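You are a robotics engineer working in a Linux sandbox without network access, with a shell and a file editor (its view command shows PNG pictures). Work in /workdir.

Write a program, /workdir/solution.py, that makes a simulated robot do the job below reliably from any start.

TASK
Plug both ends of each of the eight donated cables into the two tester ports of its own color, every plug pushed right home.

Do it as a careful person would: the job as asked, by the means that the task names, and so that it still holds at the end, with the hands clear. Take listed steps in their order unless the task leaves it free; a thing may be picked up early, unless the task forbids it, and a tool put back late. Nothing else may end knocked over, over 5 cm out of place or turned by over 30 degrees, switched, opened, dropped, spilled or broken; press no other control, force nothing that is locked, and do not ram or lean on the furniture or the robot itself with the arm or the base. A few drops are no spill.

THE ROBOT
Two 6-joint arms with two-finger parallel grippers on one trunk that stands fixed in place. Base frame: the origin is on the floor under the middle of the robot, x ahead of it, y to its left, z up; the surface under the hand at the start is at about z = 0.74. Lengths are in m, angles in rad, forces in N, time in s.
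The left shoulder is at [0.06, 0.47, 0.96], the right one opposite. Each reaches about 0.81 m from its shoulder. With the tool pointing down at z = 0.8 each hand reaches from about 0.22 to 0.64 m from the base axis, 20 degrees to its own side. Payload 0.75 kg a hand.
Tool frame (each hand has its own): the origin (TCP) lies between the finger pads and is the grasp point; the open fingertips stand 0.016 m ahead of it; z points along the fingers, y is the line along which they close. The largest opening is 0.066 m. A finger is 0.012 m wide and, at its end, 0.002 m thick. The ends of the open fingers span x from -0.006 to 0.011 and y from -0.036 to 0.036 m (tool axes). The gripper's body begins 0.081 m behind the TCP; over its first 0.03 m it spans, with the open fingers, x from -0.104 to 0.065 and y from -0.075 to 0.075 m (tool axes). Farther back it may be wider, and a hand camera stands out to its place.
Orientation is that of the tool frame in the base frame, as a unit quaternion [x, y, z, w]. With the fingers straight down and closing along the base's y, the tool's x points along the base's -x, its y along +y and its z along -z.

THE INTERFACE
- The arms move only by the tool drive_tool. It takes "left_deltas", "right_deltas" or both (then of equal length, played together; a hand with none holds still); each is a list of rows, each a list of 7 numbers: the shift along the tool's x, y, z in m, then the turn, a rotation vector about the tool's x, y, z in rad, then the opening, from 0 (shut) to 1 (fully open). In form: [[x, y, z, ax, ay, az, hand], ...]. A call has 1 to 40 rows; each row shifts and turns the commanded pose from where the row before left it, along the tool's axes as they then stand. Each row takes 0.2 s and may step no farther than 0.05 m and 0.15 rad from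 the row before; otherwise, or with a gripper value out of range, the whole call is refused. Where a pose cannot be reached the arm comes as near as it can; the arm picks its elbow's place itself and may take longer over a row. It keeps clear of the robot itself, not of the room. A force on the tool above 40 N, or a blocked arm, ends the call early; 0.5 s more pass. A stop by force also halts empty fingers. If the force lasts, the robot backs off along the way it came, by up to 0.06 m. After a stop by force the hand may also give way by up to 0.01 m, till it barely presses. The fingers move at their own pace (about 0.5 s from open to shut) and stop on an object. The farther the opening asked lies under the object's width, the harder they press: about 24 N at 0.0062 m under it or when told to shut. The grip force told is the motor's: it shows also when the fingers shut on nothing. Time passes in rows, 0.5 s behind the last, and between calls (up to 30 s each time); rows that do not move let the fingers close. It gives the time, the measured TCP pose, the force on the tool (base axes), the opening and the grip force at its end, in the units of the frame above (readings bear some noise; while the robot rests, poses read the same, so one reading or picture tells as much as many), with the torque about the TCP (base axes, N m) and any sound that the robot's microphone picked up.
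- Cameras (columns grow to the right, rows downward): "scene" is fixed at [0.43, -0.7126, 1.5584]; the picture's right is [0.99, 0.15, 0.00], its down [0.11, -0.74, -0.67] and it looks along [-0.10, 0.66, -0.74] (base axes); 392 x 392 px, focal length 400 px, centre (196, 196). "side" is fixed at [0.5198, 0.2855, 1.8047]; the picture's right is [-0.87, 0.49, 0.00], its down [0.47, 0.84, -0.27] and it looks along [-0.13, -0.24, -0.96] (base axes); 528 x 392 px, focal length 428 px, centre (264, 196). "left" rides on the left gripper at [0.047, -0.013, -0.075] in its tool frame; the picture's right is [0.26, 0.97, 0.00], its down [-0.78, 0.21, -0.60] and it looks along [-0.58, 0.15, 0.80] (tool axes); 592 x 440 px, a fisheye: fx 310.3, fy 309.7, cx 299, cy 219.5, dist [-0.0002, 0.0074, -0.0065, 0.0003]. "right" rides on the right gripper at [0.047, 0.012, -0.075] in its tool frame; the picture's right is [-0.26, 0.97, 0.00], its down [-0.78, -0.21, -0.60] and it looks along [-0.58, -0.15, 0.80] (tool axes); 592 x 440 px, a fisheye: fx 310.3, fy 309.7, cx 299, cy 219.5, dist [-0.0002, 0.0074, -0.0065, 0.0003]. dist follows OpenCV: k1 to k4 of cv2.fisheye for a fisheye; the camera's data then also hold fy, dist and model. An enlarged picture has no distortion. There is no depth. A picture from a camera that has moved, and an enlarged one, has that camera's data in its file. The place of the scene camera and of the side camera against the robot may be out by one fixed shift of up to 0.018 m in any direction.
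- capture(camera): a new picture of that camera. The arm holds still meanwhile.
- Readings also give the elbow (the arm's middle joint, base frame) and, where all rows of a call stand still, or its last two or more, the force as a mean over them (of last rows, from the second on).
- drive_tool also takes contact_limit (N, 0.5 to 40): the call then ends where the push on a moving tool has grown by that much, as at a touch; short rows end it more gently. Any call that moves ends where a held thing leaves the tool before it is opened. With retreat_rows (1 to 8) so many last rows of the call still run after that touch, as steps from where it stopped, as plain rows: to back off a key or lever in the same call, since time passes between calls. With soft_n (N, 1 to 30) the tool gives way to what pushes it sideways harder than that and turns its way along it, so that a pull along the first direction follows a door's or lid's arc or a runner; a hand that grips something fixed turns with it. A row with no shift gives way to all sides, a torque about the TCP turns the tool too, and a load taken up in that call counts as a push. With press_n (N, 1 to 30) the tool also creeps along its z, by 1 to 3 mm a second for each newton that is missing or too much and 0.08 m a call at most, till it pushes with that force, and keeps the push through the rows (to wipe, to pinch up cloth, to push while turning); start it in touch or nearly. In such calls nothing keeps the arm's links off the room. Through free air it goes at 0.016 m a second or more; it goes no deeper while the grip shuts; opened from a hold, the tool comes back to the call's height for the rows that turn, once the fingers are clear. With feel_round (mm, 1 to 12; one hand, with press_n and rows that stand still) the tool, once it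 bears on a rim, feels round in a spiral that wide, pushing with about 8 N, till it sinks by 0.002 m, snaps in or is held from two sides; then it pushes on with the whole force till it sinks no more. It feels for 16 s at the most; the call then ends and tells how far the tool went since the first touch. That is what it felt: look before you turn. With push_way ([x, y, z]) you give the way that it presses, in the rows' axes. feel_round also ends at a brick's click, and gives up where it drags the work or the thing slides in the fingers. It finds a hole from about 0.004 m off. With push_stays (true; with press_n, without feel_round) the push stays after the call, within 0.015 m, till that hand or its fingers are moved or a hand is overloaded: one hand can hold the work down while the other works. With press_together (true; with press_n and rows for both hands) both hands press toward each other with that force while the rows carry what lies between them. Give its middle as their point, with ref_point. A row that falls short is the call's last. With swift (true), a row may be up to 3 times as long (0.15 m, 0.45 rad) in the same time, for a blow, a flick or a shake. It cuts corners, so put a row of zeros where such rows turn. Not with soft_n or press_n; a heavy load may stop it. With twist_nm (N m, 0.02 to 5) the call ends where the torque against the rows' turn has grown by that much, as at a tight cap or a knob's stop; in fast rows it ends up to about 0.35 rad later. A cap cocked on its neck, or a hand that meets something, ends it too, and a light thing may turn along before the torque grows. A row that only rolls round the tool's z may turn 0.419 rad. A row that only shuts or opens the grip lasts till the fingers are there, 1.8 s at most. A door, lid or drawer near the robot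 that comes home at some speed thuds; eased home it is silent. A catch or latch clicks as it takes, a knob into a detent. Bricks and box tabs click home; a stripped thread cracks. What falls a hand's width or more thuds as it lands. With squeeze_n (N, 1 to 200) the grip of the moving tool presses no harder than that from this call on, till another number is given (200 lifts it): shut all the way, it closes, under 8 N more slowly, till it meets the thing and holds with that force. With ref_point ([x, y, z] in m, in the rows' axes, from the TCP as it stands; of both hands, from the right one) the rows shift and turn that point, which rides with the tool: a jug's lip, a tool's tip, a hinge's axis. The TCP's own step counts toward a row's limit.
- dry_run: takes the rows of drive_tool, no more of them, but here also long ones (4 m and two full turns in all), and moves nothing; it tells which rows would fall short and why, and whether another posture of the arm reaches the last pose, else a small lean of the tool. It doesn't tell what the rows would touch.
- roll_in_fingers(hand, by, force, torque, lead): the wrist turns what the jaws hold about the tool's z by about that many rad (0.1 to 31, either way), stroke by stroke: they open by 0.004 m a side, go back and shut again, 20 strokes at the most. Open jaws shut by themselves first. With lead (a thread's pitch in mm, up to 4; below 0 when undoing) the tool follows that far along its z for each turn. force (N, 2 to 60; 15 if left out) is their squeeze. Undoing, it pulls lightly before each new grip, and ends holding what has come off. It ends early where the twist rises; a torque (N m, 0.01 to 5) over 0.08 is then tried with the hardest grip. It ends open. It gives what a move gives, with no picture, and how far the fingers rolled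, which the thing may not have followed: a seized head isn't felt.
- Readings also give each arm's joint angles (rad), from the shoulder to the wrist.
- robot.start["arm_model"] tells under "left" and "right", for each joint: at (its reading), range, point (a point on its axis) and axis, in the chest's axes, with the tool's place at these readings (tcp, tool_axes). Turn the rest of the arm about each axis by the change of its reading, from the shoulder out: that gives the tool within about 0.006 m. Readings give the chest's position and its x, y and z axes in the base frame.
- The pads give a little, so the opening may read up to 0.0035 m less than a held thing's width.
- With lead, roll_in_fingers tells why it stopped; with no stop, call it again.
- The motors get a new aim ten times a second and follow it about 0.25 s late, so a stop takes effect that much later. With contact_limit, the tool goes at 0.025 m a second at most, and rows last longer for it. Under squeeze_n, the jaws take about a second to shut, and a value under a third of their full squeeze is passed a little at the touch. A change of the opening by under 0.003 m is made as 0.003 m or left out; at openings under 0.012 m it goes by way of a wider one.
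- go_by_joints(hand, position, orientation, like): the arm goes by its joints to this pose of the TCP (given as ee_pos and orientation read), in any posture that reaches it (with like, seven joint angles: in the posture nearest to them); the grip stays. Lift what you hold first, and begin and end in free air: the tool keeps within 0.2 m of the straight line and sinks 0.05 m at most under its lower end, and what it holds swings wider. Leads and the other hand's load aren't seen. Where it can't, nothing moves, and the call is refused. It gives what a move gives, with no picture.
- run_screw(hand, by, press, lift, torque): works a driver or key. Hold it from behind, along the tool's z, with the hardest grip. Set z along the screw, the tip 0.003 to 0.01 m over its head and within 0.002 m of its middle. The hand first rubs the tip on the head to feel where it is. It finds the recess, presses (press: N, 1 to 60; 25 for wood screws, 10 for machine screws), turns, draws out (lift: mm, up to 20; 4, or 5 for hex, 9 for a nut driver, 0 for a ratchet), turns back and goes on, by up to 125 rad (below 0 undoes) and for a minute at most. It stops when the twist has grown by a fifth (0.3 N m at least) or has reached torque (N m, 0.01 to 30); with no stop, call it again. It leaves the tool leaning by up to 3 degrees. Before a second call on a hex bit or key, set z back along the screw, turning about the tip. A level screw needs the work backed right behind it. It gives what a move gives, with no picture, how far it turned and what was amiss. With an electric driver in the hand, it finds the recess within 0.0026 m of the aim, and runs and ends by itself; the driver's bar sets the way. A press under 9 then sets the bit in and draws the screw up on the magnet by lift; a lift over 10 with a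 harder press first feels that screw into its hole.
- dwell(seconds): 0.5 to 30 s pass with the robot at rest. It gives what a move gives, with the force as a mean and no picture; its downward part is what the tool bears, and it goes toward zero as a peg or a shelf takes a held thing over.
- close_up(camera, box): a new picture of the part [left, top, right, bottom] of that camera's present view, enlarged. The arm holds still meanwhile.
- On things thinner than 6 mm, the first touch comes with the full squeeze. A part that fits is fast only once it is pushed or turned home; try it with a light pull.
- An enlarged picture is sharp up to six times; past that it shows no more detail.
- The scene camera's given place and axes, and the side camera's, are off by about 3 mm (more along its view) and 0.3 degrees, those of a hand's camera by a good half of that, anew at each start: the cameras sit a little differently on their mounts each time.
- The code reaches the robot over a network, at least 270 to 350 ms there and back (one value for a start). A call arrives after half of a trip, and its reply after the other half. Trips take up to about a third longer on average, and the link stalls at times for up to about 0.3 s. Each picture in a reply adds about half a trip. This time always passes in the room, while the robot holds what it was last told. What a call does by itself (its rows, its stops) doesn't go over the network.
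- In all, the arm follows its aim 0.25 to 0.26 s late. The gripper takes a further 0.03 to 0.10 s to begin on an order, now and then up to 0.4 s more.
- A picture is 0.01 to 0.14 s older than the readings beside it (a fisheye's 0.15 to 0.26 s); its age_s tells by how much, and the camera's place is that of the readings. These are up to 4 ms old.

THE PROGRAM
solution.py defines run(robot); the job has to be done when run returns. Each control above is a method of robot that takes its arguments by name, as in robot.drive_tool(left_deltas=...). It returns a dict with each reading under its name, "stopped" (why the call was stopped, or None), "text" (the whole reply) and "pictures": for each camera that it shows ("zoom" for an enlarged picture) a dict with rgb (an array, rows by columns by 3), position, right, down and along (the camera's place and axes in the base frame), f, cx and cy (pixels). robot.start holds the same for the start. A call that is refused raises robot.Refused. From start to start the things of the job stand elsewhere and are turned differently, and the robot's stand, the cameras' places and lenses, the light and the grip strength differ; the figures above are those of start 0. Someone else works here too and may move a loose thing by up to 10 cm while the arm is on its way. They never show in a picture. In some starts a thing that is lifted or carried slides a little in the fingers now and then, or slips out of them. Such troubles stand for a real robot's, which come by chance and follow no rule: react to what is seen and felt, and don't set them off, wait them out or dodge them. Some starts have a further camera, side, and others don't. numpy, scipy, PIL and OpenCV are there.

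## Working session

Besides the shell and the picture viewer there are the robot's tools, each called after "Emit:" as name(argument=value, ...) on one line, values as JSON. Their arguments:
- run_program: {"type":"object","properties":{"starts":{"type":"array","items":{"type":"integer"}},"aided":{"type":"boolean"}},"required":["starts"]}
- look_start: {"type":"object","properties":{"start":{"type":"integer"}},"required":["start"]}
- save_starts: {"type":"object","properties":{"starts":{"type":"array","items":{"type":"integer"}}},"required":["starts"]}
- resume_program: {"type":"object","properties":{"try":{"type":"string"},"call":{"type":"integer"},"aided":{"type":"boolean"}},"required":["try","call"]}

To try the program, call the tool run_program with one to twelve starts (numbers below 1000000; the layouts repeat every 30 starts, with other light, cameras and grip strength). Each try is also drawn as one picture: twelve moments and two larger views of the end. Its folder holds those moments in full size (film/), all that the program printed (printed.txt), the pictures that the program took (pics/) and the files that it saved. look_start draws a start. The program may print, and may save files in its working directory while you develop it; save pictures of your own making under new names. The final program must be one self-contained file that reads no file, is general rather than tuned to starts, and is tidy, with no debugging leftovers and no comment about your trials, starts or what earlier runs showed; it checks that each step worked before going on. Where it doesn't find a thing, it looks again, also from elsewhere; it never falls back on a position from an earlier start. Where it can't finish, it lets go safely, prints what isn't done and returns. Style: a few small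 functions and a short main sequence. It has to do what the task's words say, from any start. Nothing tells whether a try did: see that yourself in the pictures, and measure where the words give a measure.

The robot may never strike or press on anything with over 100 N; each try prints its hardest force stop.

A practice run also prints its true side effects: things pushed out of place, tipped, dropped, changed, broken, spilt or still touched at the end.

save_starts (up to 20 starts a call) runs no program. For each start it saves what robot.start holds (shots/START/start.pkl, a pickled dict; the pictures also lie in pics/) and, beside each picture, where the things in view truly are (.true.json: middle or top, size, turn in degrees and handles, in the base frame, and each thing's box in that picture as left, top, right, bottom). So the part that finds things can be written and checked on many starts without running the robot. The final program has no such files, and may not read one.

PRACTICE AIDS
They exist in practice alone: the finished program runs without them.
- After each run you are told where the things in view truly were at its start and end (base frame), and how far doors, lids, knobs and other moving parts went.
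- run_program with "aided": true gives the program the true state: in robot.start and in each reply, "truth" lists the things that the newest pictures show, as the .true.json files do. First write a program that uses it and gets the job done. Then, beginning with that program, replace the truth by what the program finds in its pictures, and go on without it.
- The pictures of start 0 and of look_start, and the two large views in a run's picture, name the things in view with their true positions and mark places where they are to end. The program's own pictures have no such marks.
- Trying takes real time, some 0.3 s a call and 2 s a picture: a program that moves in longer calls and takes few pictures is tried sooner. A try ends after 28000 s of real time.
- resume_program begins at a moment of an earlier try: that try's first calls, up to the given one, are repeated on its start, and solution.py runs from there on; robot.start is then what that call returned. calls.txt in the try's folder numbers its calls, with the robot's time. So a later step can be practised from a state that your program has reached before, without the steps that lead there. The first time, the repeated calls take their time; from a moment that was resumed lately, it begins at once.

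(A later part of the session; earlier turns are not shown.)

Emit:
run_program(starts=[273,278,280,281,282,283,285,286,287,288,289,290])

```text
start 273: the program ran to its end; ended at 1557 s after 976 calls; force stops 1, the hardest at 40 N; side effects: none; picture: runs/037_start273/film.png
truly, at the start (base frame, m): red cable middle [0.329, 0.213, 0.743]; red plug middle [0.433, 0.222, 0.745], turned -97.0 degrees; red plug middle [0.42, 0.178, 0.745], turned -97.0 degrees; blue cable middle [0.344, 0.341, 0.743]; blue plug middle [0.441, 0.355, 0.747], turned -95.0 degrees; blue plug middle [0.443, 0.31, 0.747], turned -95.0 degrees; yellow cable middle [0.323, 0.099, 0.743]; yellow plug middle [0.417, 0.139, 0.746], turned -79.0 degrees; yellow plug middle [0.419, 0.093, 0.746], turned -79.0 degrees; green cable middle [0.285, -0.054, 0.743]; green plug middle [0.384, -0.058, 0.746], turned -106.0 degrees; green plug middle [0.375, -0.103, 0.746], turned -107.0 degrees; orange cable middle [0.27, 0.019, 0.743]; orange plug middle [0.379, 0.038, 0.747], turned -90.0 degrees; orange plug middle [0.373, -0.007, 0.747], turned -92.0 degrees; white cable middle [0.356, -0.161, 0.743]
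truly, at the end (base frame, m): red cable middle [0.385, 0.292, 0.769]; red plug middle [0.48, 0.318, 0.792], turned -90.0 degrees; red plug middle [0.479, 0.273, 0.792], turned -90.0 degrees; blue cable middle [0.387, 0.21, 0.771]; blue plug middle [0.482, 0.228, 0.792], turned -90.0 degrees; blue plug middle [0.482, 0.182, 0.791], turned -90.0 degrees; yellow cable middle [0.388, 0.114, 0.775]; yellow plug middle [0.483, 0.138, 0.792], turned -90.0 degrees; yellow plug middle [0.482, 0.093, 0.792], turned -89.0 degrees; green cable middle [0.385, 0.027, 0.772]; green plug middle [0.48, 0.048, 0.792], turned -90.0 degrees; green plug middle [0.48, 0.003, 0.792], turned -90.0 degrees; orange cable middle [0.39, -0.077, 0.768]; orange plug middle [0.49, -0.043, 0.792], turned -89.0 degrees; orange plug middle [0.491, -0.087, 0.792], turned -90.0 degrees; white cable middle [0.389, -0.153, 0.771]

start 278: the program ran to its end; ended at 1537 s after 941 calls; force stops 0; side effects: none; picture: runs/037_start278/film.png
truly, at the start (base frame, m): red cable middle [0.305, 0.165, 0.743]; red plug middle [0.408, 0.17, 0.745], turned -100.0 degrees; red plug middle [0.394, 0.127, 0.745], turned -100.0 degrees; blue cable middle [0.263, 0.275, 0.743]; blue plug middle [0.36, 0.28, 0.747], turned -100.0 degrees; blue plug middle [0.358, 0.235, 0.747], turned -100.0 degrees; yellow cable middle [0.306, 0.073, 0.743]; yellow plug middle [0.406, 0.091, 0.746], turned -92.0 degrees; yellow plug middle [0.398, 0.046, 0.746], turned -92.0 degrees; green cable middle [0.335, -0.122, 0.743]; green plug middle [0.427, -0.088, 0.746], turned -83.0 degrees; green plug middle [0.438, -0.132, 0.746], turned -83.0 degrees; orange cable middle [0.318, -0.003, 0.743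]; orange plug middle [0.429, 0.007, 0.747], turned -97.0 degrees; orange plug middle [0.418, -0.037, 0.747], turned -97.0 degrees; white cable middle [0.341, -0.228, 0.743]
truly, at the end (base frame, m): red cable middle [0.385, 0.242, 0.772]; red plug middle [0.48, 0.267, 0.792], turned -90.0 degrees; red plug middle [0.479, 0.222, 0.792], turned -90.0 degrees; blue cable middle [0.389, 0.151, 0.768]; blue plug middle [0.482, 0.178, 0.792], turned -90.0 degrees; blue plug middle [0.482, 0.132, 0.792], turned -90.0 degrees; yellow cable middle [0.389, 0.065, 0.772]; yellow plug middle [0.482, 0.088, 0.792], turned -90.0 degrees; yellow plug middle [0.483, 0.043, 0.792], turned -89.0 degrees; green cable middle [0.385, -0.023, 0.773]; green plug middle [0.48, -0.002, 0.792], turned -90.0 degrees; green plug middle [0.48, -0.047, 0.792], turned -90.0 degrees; orange cable middle [0.389, -0.123, 0.768]; orange plug middle [0.491, -0.092, 0.792], turned -90.0 degrees; orange plug middle [0.49, -0.137, 0.792], turned -90.0 degrees; white cable middle [0.389, -0.202, 0.775]

start 280: the program ran to its end; ended at 1483 s after 902 calls; force stops 0; side effects: none; picture: runs/037_start280/film.png
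truly, at the start (base frame, m): red cable middle [0.325, 0.057, 0.743]; red plug middle [0.406, 0.122, 0.745], turned -64.0 degrees; red plug middle [0.42, 0.078, 0.745], turned -64.0 degrees; blue cable middle [0.374, 0.221, 0.743]; blue plug middle [0.469, 0.244, 0.747], turned -90.0 degrees; blue plug middle [0.476, 0.199, 0.747], turned -90.0 degrees; yellow cable middle [0.406, 0.052, 0.748]; yellow plug middle [0.497, 0.089, 0.746], turned -76.0 degrees; yellow plug middle [0.502, 0.044, 0.746], turned -76.0 degrees; green cable middle [0.389, -0.14, 0.743]; green plug middle [0.486, -0.135, 0.746], turned -101.0 degrees; green plug middle [0.484, -0.18, 0.746], turned -101.0 degrees; orange cable middle [0.358, -0.069, 0.743]; orange plug middle [0.466, -0.039, 0.747], turned -86.0 degrees; orange plug middle [0.463, -0.085, 0.747], turned -86.0 degrees; white cable middle [0.325, -0.236, 0.743]
truly, at the end (base frame, m): red cable middle [0.436, 0.193, 0.769]; red plug middle [0.53, 0.217, 0.791], turned -90.0 degrees; red plug middle [0.529, 0.172, 0.792], turned -90.0 degrees; blue cable middle [0.438, 0.104, 0.769]; blue plug middle [0.532, 0.128, 0.792], turned -90.0 degrees; blue plug middle [0.532, 0.082, 0.792], turned -90.0 degrees; yellow cable middle [0.44, 0.021, 0.777]; yellow plug middle [0.533, 0.037, 0.792], turned -90.0 degrees; yellow plug middle [0.532, -0.008, 0.792], turned -90.0 degrees; green cable middle [0.435, -0.073, 0.773]; green plug middle [0.53, -0.053, 0.792], turned -90.0 degrees; green plug middle [0.53, -0.097, 0.792], turned -90.0 degrees; orange cable middle [0.439, -0.174, 0.768]; orange plug middle [0.54, -0.142, 0.792], turned -90.0 degrees; orange plug middle [0.54, -0.188, 0.792], turned -90.0 degrees; white cable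 middle [0.439, -0.25, 0.771]

start 281: the program ran to its end; ended at 1821 s after 1066 calls; force stops 0; side effects: none; picture: runs/037_start281/film.png
truly, at the start (base frame, m): red cable middle [0.25, 0.228, 0.743]; red plug middle [0.353, 0.238, 0.745], turned -97.0 degrees; red plug middle [0.341, 0.194, 0.745], turned -97.0 degrees; blue cable middle [0.354, 0.285, 0.743]; blue plug middle [0.451, 0.296, 0.747], turned -97.0 degrees; blue plug middle [0.452, 0.251, 0.747], turned -97.0 degrees; yellow cable middle [0.344, 0.152, 0.743]; yellow plug middle [0.445, 0.134, 0.746], turned -114.0 degrees; yellow plug middle [0.421, 0.095, 0.746], turned -114.0 degrees; green cable middle [0.339, -0.084, 0.743]; green plug middle [0.435, -0.062, 0.746], turned -91.0 degrees; green plug middle [0.44, -0.107, 0.746], turned -91.0 degrees; orange cable middle [0.294, 0.046, 0.743]; orange plug middle [0.405, 0.049, 0.747], turned -100.0 degrees; orange plug middle [0.392, 0.006, 0.747], turned -100.0 degrees; white cable middle [0.266, -0.143, 0.744]
truly, at the end (base frame, m): red cable middle [0.385, 0.294, 0.772]; red plug middle [0.48, 0.317, 0.792], turned -90.0 degrees; red plug middle [0.479, 0.272, 0.792], turned -90.0 degrees; blue cable middle [0.388, 0.205, 0.768]; blue plug middle [0.482, 0.227, 0.792], turned -89.0 degrees; blue plug middle [0.482, 0.182, 0.792], turned -90.0 degrees; yellow cable middle [0.389, 0.111, 0.774]; yellow plug middle [0.483, 0.138, 0.792], turned -90.0 degrees; yellow plug middle [0.483, 0.093, 0.792], turned -90.0 degrees; green cable middle [0.385, 0.027, 0.772]; green plug middle [0.48, 0.048, 0.792], turned -91.0 degrees; green plug middle [0.48, 0.003, 0.792], turned -91.0 degrees; orange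 cable middle [0.39, -0.077, 0.768]; orange plug middle [0.49, -0.043, 0.792], turned -90.0 degrees; orange plug middle [0.491, -0.088, 0.792], turned -90.0 degrees; white cable middle [0.388, -0.153, 0.778]

start 282: the program ran to its end; ended at 1657 s after 998 calls; force stops 0; side effects: none; picture: runs/037_start282/film.png
truly, at the start (base frame, m): red cable middle [0.3, 0.134, 0.744]; red plug middle [0.363, 0.21, 0.745], turned -56.0 degrees; red plug middle [0.385, 0.184, 0.745], turned -49.0 degrees; blue cable middle [0.327, 0.382, 0.743]; blue plug middle [0.421, 0.356, 0.747], turned -119.0 degrees; blue plug middle [0.404, 0.313, 0.747], turned -119.0 degrees; yellow cable middle [0.322, 0.125, 0.746]; yellow plug middle [0.421, 0.14, 0.747], turned -90.0 degrees; yellow plug middle [0.417, 0.096, 0.746], turned -96.0 degrees; green cable middle [0.321, -0.082, 0.743]; green plug middle [0.408, -0.051, 0.746], turned -73.0 degrees; green plug middle [0.427, -0.093, 0.746], turned -73.0 degrees; orange cable middle [0.328, 0.03, 0.743]; orange plug middle [0.439, 0.045, 0.747], turned -93.0 degrees; orange plug middle [0.43, 0.001, 0.747], turned -93.0 degrees; white cable middle [0.254, -0.129, 0.744]
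truly, at the end (base frame, m): red cable middle [0.419, 0.252, 0.793]; red plug middle [0.48, 0.318, 0.792], turned -91.0 degrees; red plug middle [0.478, 0.271, 0.791], turned -85.0 degrees; blue cable middle [0.386, 0.212, 0.775]; blue plug middle [0.482, 0.228, 0.792], turned -91.0 degrees; blue plug middle [0.481, 0.182, 0.792], turned -90.0 degrees; yellow cable middle [0.413, 0.155, 0.78]; yellow plug middle [0.483, 0.092, 0.792], turned -89.0 degrees; yellow plug middle [0.482, 0.137, 0.792], turned -89.0 degrees; green cable middle [0.388, 0.043, 0.772]; green plug middle [0.48, 0.048, 0.791], turned -90.0 degrees; green plug middle [0.48, 0.003, 0.792], turned -90.0 degrees; orange cable middle [0.39, -0.075, 0.768]; orange plug middle [0.491, -0.042, 0.792], turned -90.0 degrees; orange plug middle [0.49, -0.088, 0.792], turned -90.0 degrees; white cable middle [0.391, -0.166, 0.772]

start 283: the program ran to its end; ended at 1464 s after 900 calls; force stops 0; side effects: none; picture: runs/037_start283/film.png
truly, at the start (base frame, m): red cable middle [0.321, 0.156, 0.743]; red plug middle [0.421, 0.178, 0.745], turned -86.0 degrees; red plug middle [0.416, 0.136, 0.745], turned -92.0 degrees; blue cable middle [0.331, 0.288, 0.743]; blue plug middle [0.424, 0.319, 0.747], turned -85.0 degrees; blue plug middle [0.434, 0.274, 0.747], turned -85.0 degrees; yellow cable middle [0.321, 0.066, 0.743]; yellow plug middle [0.421, 0.088, 0.746], turned -89.0 degrees; yellow plug middle [0.415, 0.043, 0.746], turned -90.0 degrees; green cable middle [0.279, -0.109, 0.744]; green plug middle [0.376, -0.1, 0.746], turned -99.0 degrees; green plug middle [0.376, -0.146, 0.746], turned -99.0 degrees; orange cable middle [0.336, -0.063, 0.743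]; orange plug middle [0.431, -0.003, 0.747], turned -69.0 degrees; orange plug middle [0.44, -0.048, 0.747], turned -69.0 degrees; white cable middle [0.282, -0.199, 0.743]
truly, at the end (base frame, m): red cable middle [0.385, 0.241, 0.772]; red plug middle [0.48, 0.267, 0.792], turned -90.0 degrees; red plug middle [0.479, 0.222, 0.792], turned -90.0 degrees; blue cable middle [0.389, 0.149, 0.769]; blue plug middle [0.482, 0.177, 0.792], turned -90.0 degrees; blue plug middle [0.482, 0.132, 0.792], turned -90.0 degrees; yellow cable middle [0.389, 0.064, 0.774]; yellow plug middle [0.483, 0.087, 0.792], turned -90.0 degrees; yellow plug middle [0.483, 0.042, 0.792], turned -90.0 degrees; green cable middle [0.385, -0.024, 0.772]; green plug middle [0.479, -0.002, 0.792], turned -91.0 degrees; green plug middle [0.48, -0.048, 0.792], turned -89.0 degrees; orange cable middle [0.39, -0.128, 0.769]; orange plug middle [0.491, -0.092, 0.792], turned -90.0 degrees; orange plug middle [0.49, -0.138, 0.792], turned -90.0 degrees; white cable middle [0.387, -0.204, 0.777]

start 285: the program ran to its end; ended at 1588 s after 996 calls; force stops 0; side effects: none; picture: runs/037_start285/film.png
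truly, at the start (base frame, m): red cable middle [0.296, 0.204, 0.743]; red plug middle [0.399, 0.217, 0.745], turned -95.0 degrees; red plug middle [0.387, 0.173, 0.746], turned -96.0 degrees; blue cable middle [0.333, 0.366, 0.743]; blue plug middle [0.43, 0.37, 0.747], turned -101.0 degrees; blue plug middle [0.428, 0.325, 0.747], turned -101.0 degrees; yellow cable middle [0.403, 0.17, 0.743]; yellow plug middle [0.49, 0.223, 0.746], turned -71.0 degrees; yellow plug middle [0.499, 0.178, 0.746], turned -71.0 degrees; green cable middle [0.34, -0.019, 0.743]; green plug middle [0.436, -0.002, 0.746], turned -94.0 degrees; green plug middle [0.439, -0.047, 0.746], turned -94.0 degrees; orange cable middle [0.366, 0.089, 0.743]; orange plug middle [0.476, 0.108, 0.747], turned -92.0 degrees; orange plug middle [0.469, 0.063, 0.747], turned -91.0 degrees; white cable middle [0.369, -0.102, 0.743]
truly, at the end (base frame, m): red cable middle [0.435, 0.342, 0.77]; red plug middle [0.53, 0.367, 0.792], turned -90.0 degrees; red plug middle [0.529, 0.322, 0.792], turned -90.0 degrees; blue cable middle [0.439, 0.25, 0.769]; blue plug middle [0.532, 0.277, 0.792], turned -90.0 degrees; blue plug middle [0.532, 0.232, 0.792], turned -90.0 degrees; yellow cable middle [0.438, 0.161, 0.774]; yellow plug middle [0.532, 0.187, 0.792], turned -90.0 degrees; yellow plug middle [0.532, 0.142, 0.792], turned -90.0 degrees; green cable middle [0.435, 0.078, 0.771]; green plug middle [0.53, 0.098, 0.792], turned -90.0 degrees; green plug middle [0.53, 0.053, 0.792], turned -90.0 degrees; orange cable middle [0.438, -0.026, 0.773]; orange plug middle [0.541, 0.008, 0.792], turned -90.0 degrees; orange plug middle [0.54, -0.038, 0.792], turned -90.0 degrees; white cable middle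 [0.438, -0.103, 0.774]

start 286: the program ran to its end; ended at 1870 s after 1093 calls; force stops 1, the hardest at 40 N; side effects: none; picture: runs/037_start286/film.png
truly, at the start (base frame, m): red cable middle [0.257, 0.239, 0.743]; red plug middle [0.359, 0.221, 0.745], turned -112.0 degrees; red plug middle [0.336, 0.182, 0.745], turned -112.0 degrees; blue cable middle [0.256, 0.319, 0.743]; blue plug middle [0.354, 0.315, 0.747], turned -105.0 degrees; blue plug middle [0.348, 0.27, 0.747], turned -105.0 degrees; yellow cable middle [0.319, 0.149, 0.743]; yellow plug middle [0.421, 0.143, 0.746], turned -106.0 degrees; yellow plug middle [0.403, 0.101, 0.746], turned -105.0 degrees; green cable middle [0.32, -0.053, 0.743]; green plug middle [0.416, -0.035, 0.746], turned -93.0 degrees; green plug middle [0.42, -0.081, 0.746], turned -93.0 degrees; orange cable middle [0.334, 0.024, 0.743]; orange plug middle [0.443, 0.047, 0.747], turned -90.0 degrees; orange plug middle [0.437, 0.002, 0.747], turned -90.0 degrees; white cable middle [0.325, -0.167, 0.743]
truly, at the end (base frame, m): red cable middle [0.385, 0.292, 0.772]; red plug middle [0.48, 0.318, 0.792], turned -90.0 degrees; red plug middle [0.479, 0.272, 0.792], turned -90.0 degrees; blue cable middle [0.389, 0.202, 0.769]; blue plug middle [0.482, 0.228, 0.792], turned -90.0 degrees; blue plug middle [0.482, 0.182, 0.792], turned -90.0 degrees; yellow cable middle [0.388, 0.114, 0.775]; yellow plug middle [0.483, 0.138, 0.792], turned -90.0 degrees; yellow plug middle [0.482, 0.092, 0.792], turned -89.0 degrees; green cable middle [0.39, -0.004, 0.769]; green plug middle [0.48, 0.046, 0.791], turned -86.0 degrees; green plug middle [0.48, 0.001, 0.791], turned -86.0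 degrees; orange cable middle [0.433, -0.088, 0.814]; orange plug middle [0.491, -0.042, 0.792], turned 90.0 degrees; orange plug middle [0.491, -0.087, 0.792], turned -90.0 degrees; white cable middle [0.389, -0.152, 0.773]

start 287: the program ran to its end; ended at 1499 s after 928 calls; force stops 0; side effects: none; picture: runs/037_start287/film.png
truly, at the start (base frame, m): red cable middle [0.29, 0.152, 0.743]; red plug middle [0.36, 0.23, 0.745], turned -54.0 degrees; red plug middle [0.378, 0.188, 0.745], turned -54.0 degrees; blue cable middle [0.329, 0.29, 0.743]; blue plug middle [0.42, 0.327, 0.747], turned -81.0 degrees; blue plug middle [0.433, 0.283, 0.747], turned -81.0 degrees; yellow cable middle [0.258, 0.122, 0.745]; yellow plug middle [0.36, 0.136, 0.746], turned -93.0 degrees; yellow plug middle [0.348, 0.088, 0.746], turned -95.0 degrees; green cable middle [0.329, -0.074, 0.743]; green plug middle [0.423, -0.049, 0.746], turned -89.0 degrees; green plug middle [0.43, -0.094, 0.746], turned -89.0 degrees; orange cable middle [0.327, 0.058, 0.743]; orange plug middle [0.438, 0.053, 0.747], turned -104.0 degrees; orange plug middle [0.421, 0.011, 0.747], turned -104.0 degrees; white cable middle [0.318, -0.189, 0.743]
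truly, at the end (base frame, m): red cable middle [0.385, 0.292, 0.772]; red plug middle [0.48, 0.317, 0.792], turned -90.0 degrees; red plug middle [0.479, 0.272, 0.792], turned -90.0 degrees; blue cable middle [0.389, 0.201, 0.769]; blue plug middle [0.482, 0.227, 0.792], turned -90.0 degrees; blue plug middle [0.482, 0.182, 0.792], turned -90.0 degrees; yellow cable middle [0.388, 0.114, 0.774]; yellow plug middle [0.483, 0.138, 0.792], turned -90.0 degrees; yellow plug middle [0.482, 0.092, 0.792], turned -90.0 degrees; green cable middle [0.385, 0.027, 0.773]; green plug middle [0.48, 0.048, 0.792], turned -91.0 degrees; green plug middle [0.48, 0.002, 0.792], turned -89.0 degrees; orange cable middle [0.389, -0.075, 0.769]; orange plug middle [0.49, -0.042, 0.792], turned -90.0 degrees; orange plug middle [0.491, -0.088, 0.792], turned -90.0 degrees; white cable middle [0.393, -0.138, 0.77]

start 288: the program ran to its end; ended at 1628 s after 971 calls; force stops 0; side effects: none; picture: runs/037_start288/film.png
truly, at the start (base frame, m): red cable middle [0.276, 0.168, 0.743]; red plug middle [0.364, 0.223, 0.745], turned -70.0 degrees; red plug middle [0.372, 0.178, 0.745], turned -70.0 degrees; blue cable middle [0.294, 0.274, 0.743]; blue plug middle [0.385, 0.311, 0.747], turned -81.0 degrees; blue plug middle [0.398, 0.267, 0.747], turned -81.0 degrees; yellow cable middle [0.274, 0.095, 0.744]; yellow plug middle [0.37, 0.13, 0.746], turned -78.0 degrees; yellow plug middle [0.363, 0.111, 0.746], turned -66.0 degrees; green cable middle [0.297, -0.077, 0.743]; green plug middle [0.389, -0.044, 0.746], turned -84.0 degrees; green plug middle [0.4, -0.088, 0.746], turned -84.0 degrees; orange cable middle [0.271, 0.05, 0.744]; orange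 plug middle [0.377, 0.033, 0.747], turned -109.0 degrees; orange plug middle [0.368, 0.006, 0.747], turned -105.0 degrees; white cable middle [0.294, -0.162, 0.743]
truly, at the end (base frame, m): red cable middle [0.385, 0.292, 0.771]; red plug middle [0.48, 0.317, 0.792], turned -90.0 degrees; red plug middle [0.478, 0.272, 0.792], turned -89.0 degrees; blue cable middle [0.389, 0.201, 0.769]; blue plug middle [0.482, 0.227, 0.792], turned -90.0 degrees; blue plug middle [0.482, 0.182, 0.792], turned -90.0 degrees; yellow cable middle [0.403, 0.076, 0.788]; yellow plug middle [0.483, 0.137, 0.792], turned -89.0 degrees; yellow plug middle [0.483, 0.092, 0.792], turned -90.0 degrees; green cable middle [0.386, 0.027, 0.771]; green plug middle [0.48, 0.047, 0.791], turned -90.0 degrees; green plug middle [0.48, 0.003, 0.792], turned -90.0 degrees; orange cable middle [0.436, -0.012, 0.796]; orange plug middle [0.491, -0.088, 0.792], turned -90.0 degrees; orange plug middle [0.49, -0.042, 0.792], turned -90.0 degrees; white cable middle [0.389, -0.153, 0.772]

start 289: the program ran to its end; ended at 1597 s after 936 calls; force stops 0; side effects: none; picture: runs/037_start289/film.png
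truly, at the start (base frame, m): red cable middle [0.355, 0.244, 0.743]; red plug middle [0.456, 0.267, 0.745], turned -90.0 degrees; red plug middle [0.45, 0.222, 0.745], turned -90.0 degrees; blue cable middle [0.397, 0.343, 0.743]; blue plug middle [0.461, 0.416, 0.747], turned -54.0 degrees; blue plug middle [0.492, 0.383, 0.747], turned -54.0 degrees; yellow cable middle [0.343, 0.158, 0.743]; yellow plug middle [0.441, 0.184, 0.746], turned -87.0 degrees; yellow plug middle [0.438, 0.139, 0.746], turned -87.0 degrees; green cable middle [0.393, -0.05, 0.743]; green plug middle [0.474, 0.005, 0.746], turned -69.0 degrees; green plug middle [0.494, -0.035, 0.746], turned -69.0 degrees; orange cable middle [0.374, 0.063, 0.743]; orange plug middle [0.48, 0.097, 0.747], turned -83.0 degrees; orange plug middle [0.479, 0.052, 0.747], turned -83.0 degrees; white cable middle [0.329, -0.095, 0.744]
truly, at the end (base frame, m): red cable middle [0.435, 0.33, 0.772]; red plug middle [0.529, 0.366, 0.792], turned -85.0 degrees; red plug middle [0.528, 0.324, 0.791], turned -95.0 degrees; blue cable middle [0.437, 0.259, 0.771]; blue plug middle [0.532, 0.278, 0.792], turned -91.0 degrees; blue plug middle [0.532, 0.232, 0.791], turned -90.0 degrees; yellow cable middle [0.438, 0.164, 0.775]; yellow plug middle [0.533, 0.188, 0.792], turned -90.0 degrees; yellow plug middle [0.533, 0.143, 0.792], turned -90.0 degrees; green cable middle [0.435, 0.076, 0.772]; green plug middle [0.53, 0.098, 0.792], turned -90.0 degrees; green plug middle [0.53, 0.053, 0.792], turned -90.0 degrees; orange cable middle [0.438, -0.026, 0.771]; orange plug middle [0.54, 0.008, 0.792], turned -91.0 degrees; orange plug middle [0.54, -0.038, 0.792], turned -90.0 degrees; white cable middle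 [0.438, -0.104, 0.774]

start 290: the program ran to its end; ended at 1629 s after 986 calls; force stops 0; side effects: none; picture: runs/037_start290/film.png
truly, at the start (base frame, m): red cable middle [0.306, 0.274, 0.743]; red plug middle [0.41, 0.282, 0.745], turned -98.0 degrees; red plug middle [0.396, 0.238, 0.745], turned -98.0 degrees; blue cable middle [0.292, 0.338, 0.743]; blue plug middle [0.385, 0.366, 0.747], turned -86.0 degrees; blue plug middle [0.394, 0.322, 0.747], turned -86.0 degrees; yellow cable middle [0.333, 0.193, 0.743]; yellow plug middle [0.435, 0.195, 0.746], turned -101.0 degrees; yellow plug middle [0.42, 0.152, 0.746], turned -101.0 degrees; green cable middle [0.346, -0.015, 0.743]; green plug middle [0.44, 0.013, 0.746], turned -87.0 degrees; green plug middle [0.448, -0.031, 0.746], turned -87.0 degrees; orange cable middle [0.338, 0.099, 0.743]; orange plug middle [0.449, 0.107, 0.747], turned -97.0 degrees; orange plug middle [0.438, 0.063, 0.747], turned -97.0 degrees; white cable middle [0.313, -0.102, 0.743]
truly, at the end (base frame, m): red cable middle [0.435, 0.342, 0.772]; red plug middle [0.53, 0.368, 0.792], turned -90.0 degrees; red plug middle [0.529, 0.322, 0.792], turned -90.0 degrees; blue cable middle [0.439, 0.251, 0.768]; blue plug middle [0.532, 0.277, 0.792], turned -90.0 degrees; blue plug middle [0.532, 0.232, 0.792], turned -90.0 degrees; yellow cable middle [0.438, 0.164, 0.774]; yellow plug middle [0.532, 0.187, 0.792], turned -90.0 degrees; yellow plug middle [0.532, 0.142, 0.792], turned -89.0 degrees; green cable middle [0.435, 0.078, 0.772]; green plug middle [0.53, 0.098, 0.792], turned -90.0 degrees; green plug middle [0.53, 0.052, 0.792], turned -90.0 degrees; orange cable middle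 [0.439, -0.026, 0.77]; orange plug middle [0.541, 0.008, 0.792], turned -91.0 degrees; orange plug middle [0.54, -0.038, 0.792], turned -90.0 degrees; white cable middle [0.439, -0.103, 0.774]
```

```bash
cd /workdir && for d in runs/037_*; do echo "== $d"; grep -v '^ *$' $d/printed.txt | head; done; ls runs/037_start286 runs/037_start286/film
```

```text
== runs/037_start273
== runs/037_start278
== runs/037_start280
== runs/037_start281
== runs/037_start282
== runs/037_start283
== runs/037_start285
== runs/037_start286
== runs/037_start287
== runs/037_start288
== runs/037_start289
== runs/037_start290
runs/037_start286:
calls.txt
film
film.png
pics
printed.txt
solution.py

runs/037_start286/film:
00_0s.png
01_50s.png
02_99s.png
03_183s.png
04_282s.png
05_443s.png
06_649s.png
07_802s.png
08_997s.png
09_1293s.png
10_1594s.png
11_1870s.png
```

View /workdir/runs/037_start286/film.png

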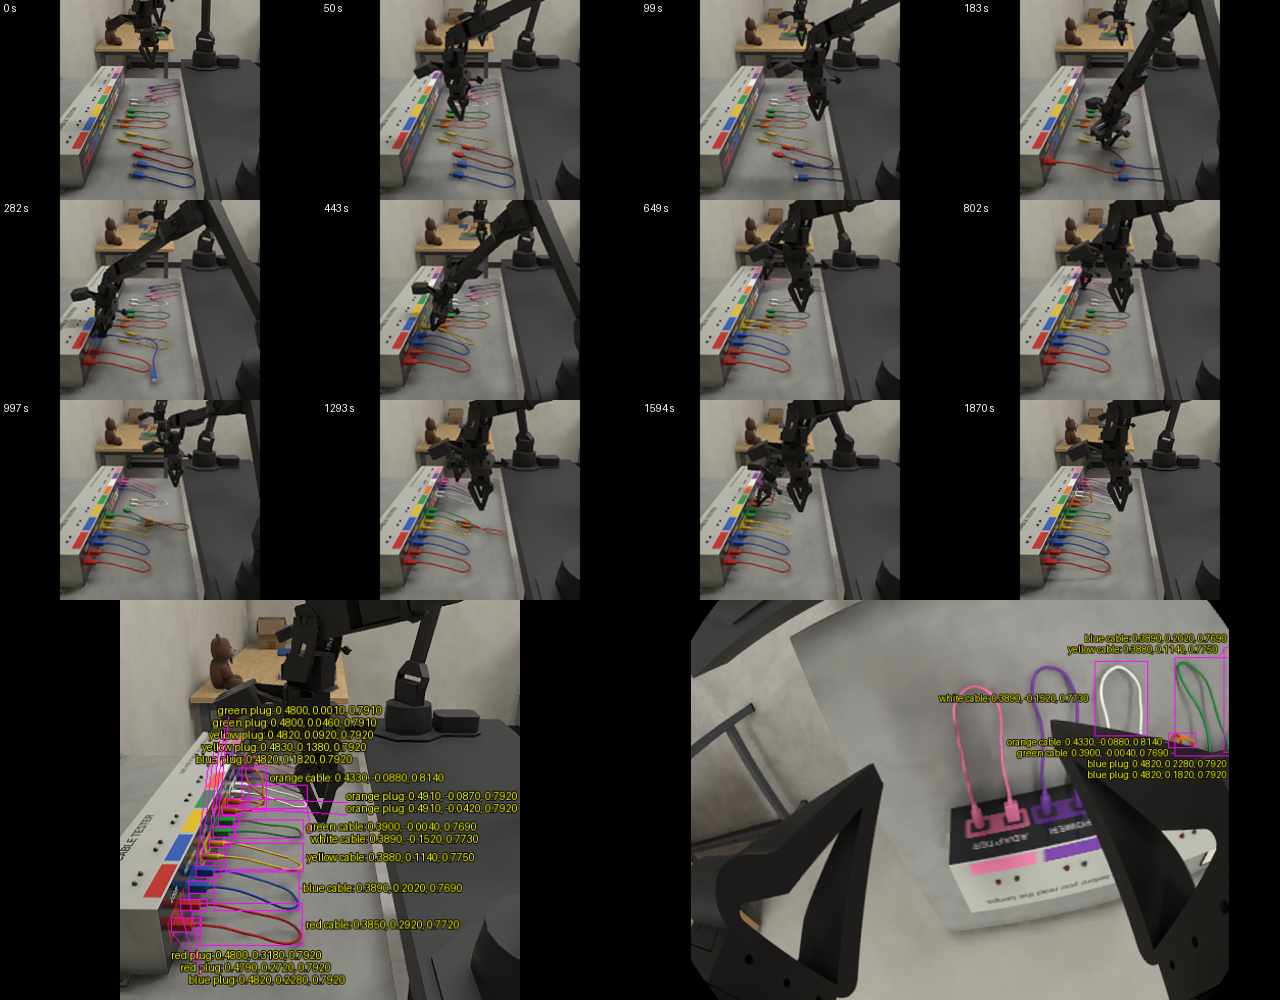

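```bash
cd /workdir && ls runs/037_start286/pics | tail -20; tail -12 runs/037_start286/calls.txt | cut -c1-200; cat > tools/ends.py <<'EOF'
import sys, glob, cv2, numpy as np
rows=[]
for d in sorted(glob.glob('/workdir/runs/'+sys.argv[1]+'*'))[int(sys.argv[2]):int(sys.argv[3])]:
    z=sorted(glob.glob(d+'/pics/*zoom*.png')+glob.glob(d+'/pics/*zoom*.jpg'), key=lambda p:int(p.split('/')[-1].split('_')[0]))[-8:]
    ims=[cv2.resize(cv2.imread(p),(240,240),interpolation=cv2.INTER_AREA) for p in z]
    row=np.hstack(ims); cv2.putText(row,d.split('start')[-1],(4,20),0,0.7,(0,255,255),2); rows.append(row)
cv2.imwrite('/workdir/v/a.png',np.vstack(rows))
EOF
python3 tools/ends.py 037 0 6 && cp v/a.png v/ends_037a.png && python3 tools/ends.py 037 6 12 && cp v/a.png v/ends_037b.png
```

```text
905_zoom.json
905_zoom.png
907_right.json
907_right.png
952_right.json
952_right.png
954_right.json
954_right.png
956_right.json
956_right.png
957_zoom.json
957_zoom.png
964_zoom.json
964_zoom.png
966_right.json
966_right.png
967_zoom.json
967_zoom.png
969_right.json
969_right.png
1082 1849.1 s drive_tool
1083 1853.2 s drive_tool
1084 1853.5 s capture
1085 1854.1 s close_up
1086 1858.5 s drive_tool
1087 1861.7 s drive_tool
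1088 1862.0 s capture
1089 1862.6 s close_up
1090 1864.9 s drive_tool
1091 1865.2 s capture
1092 1865.8 s close_up
1093 1870.1 s drive_tool
```

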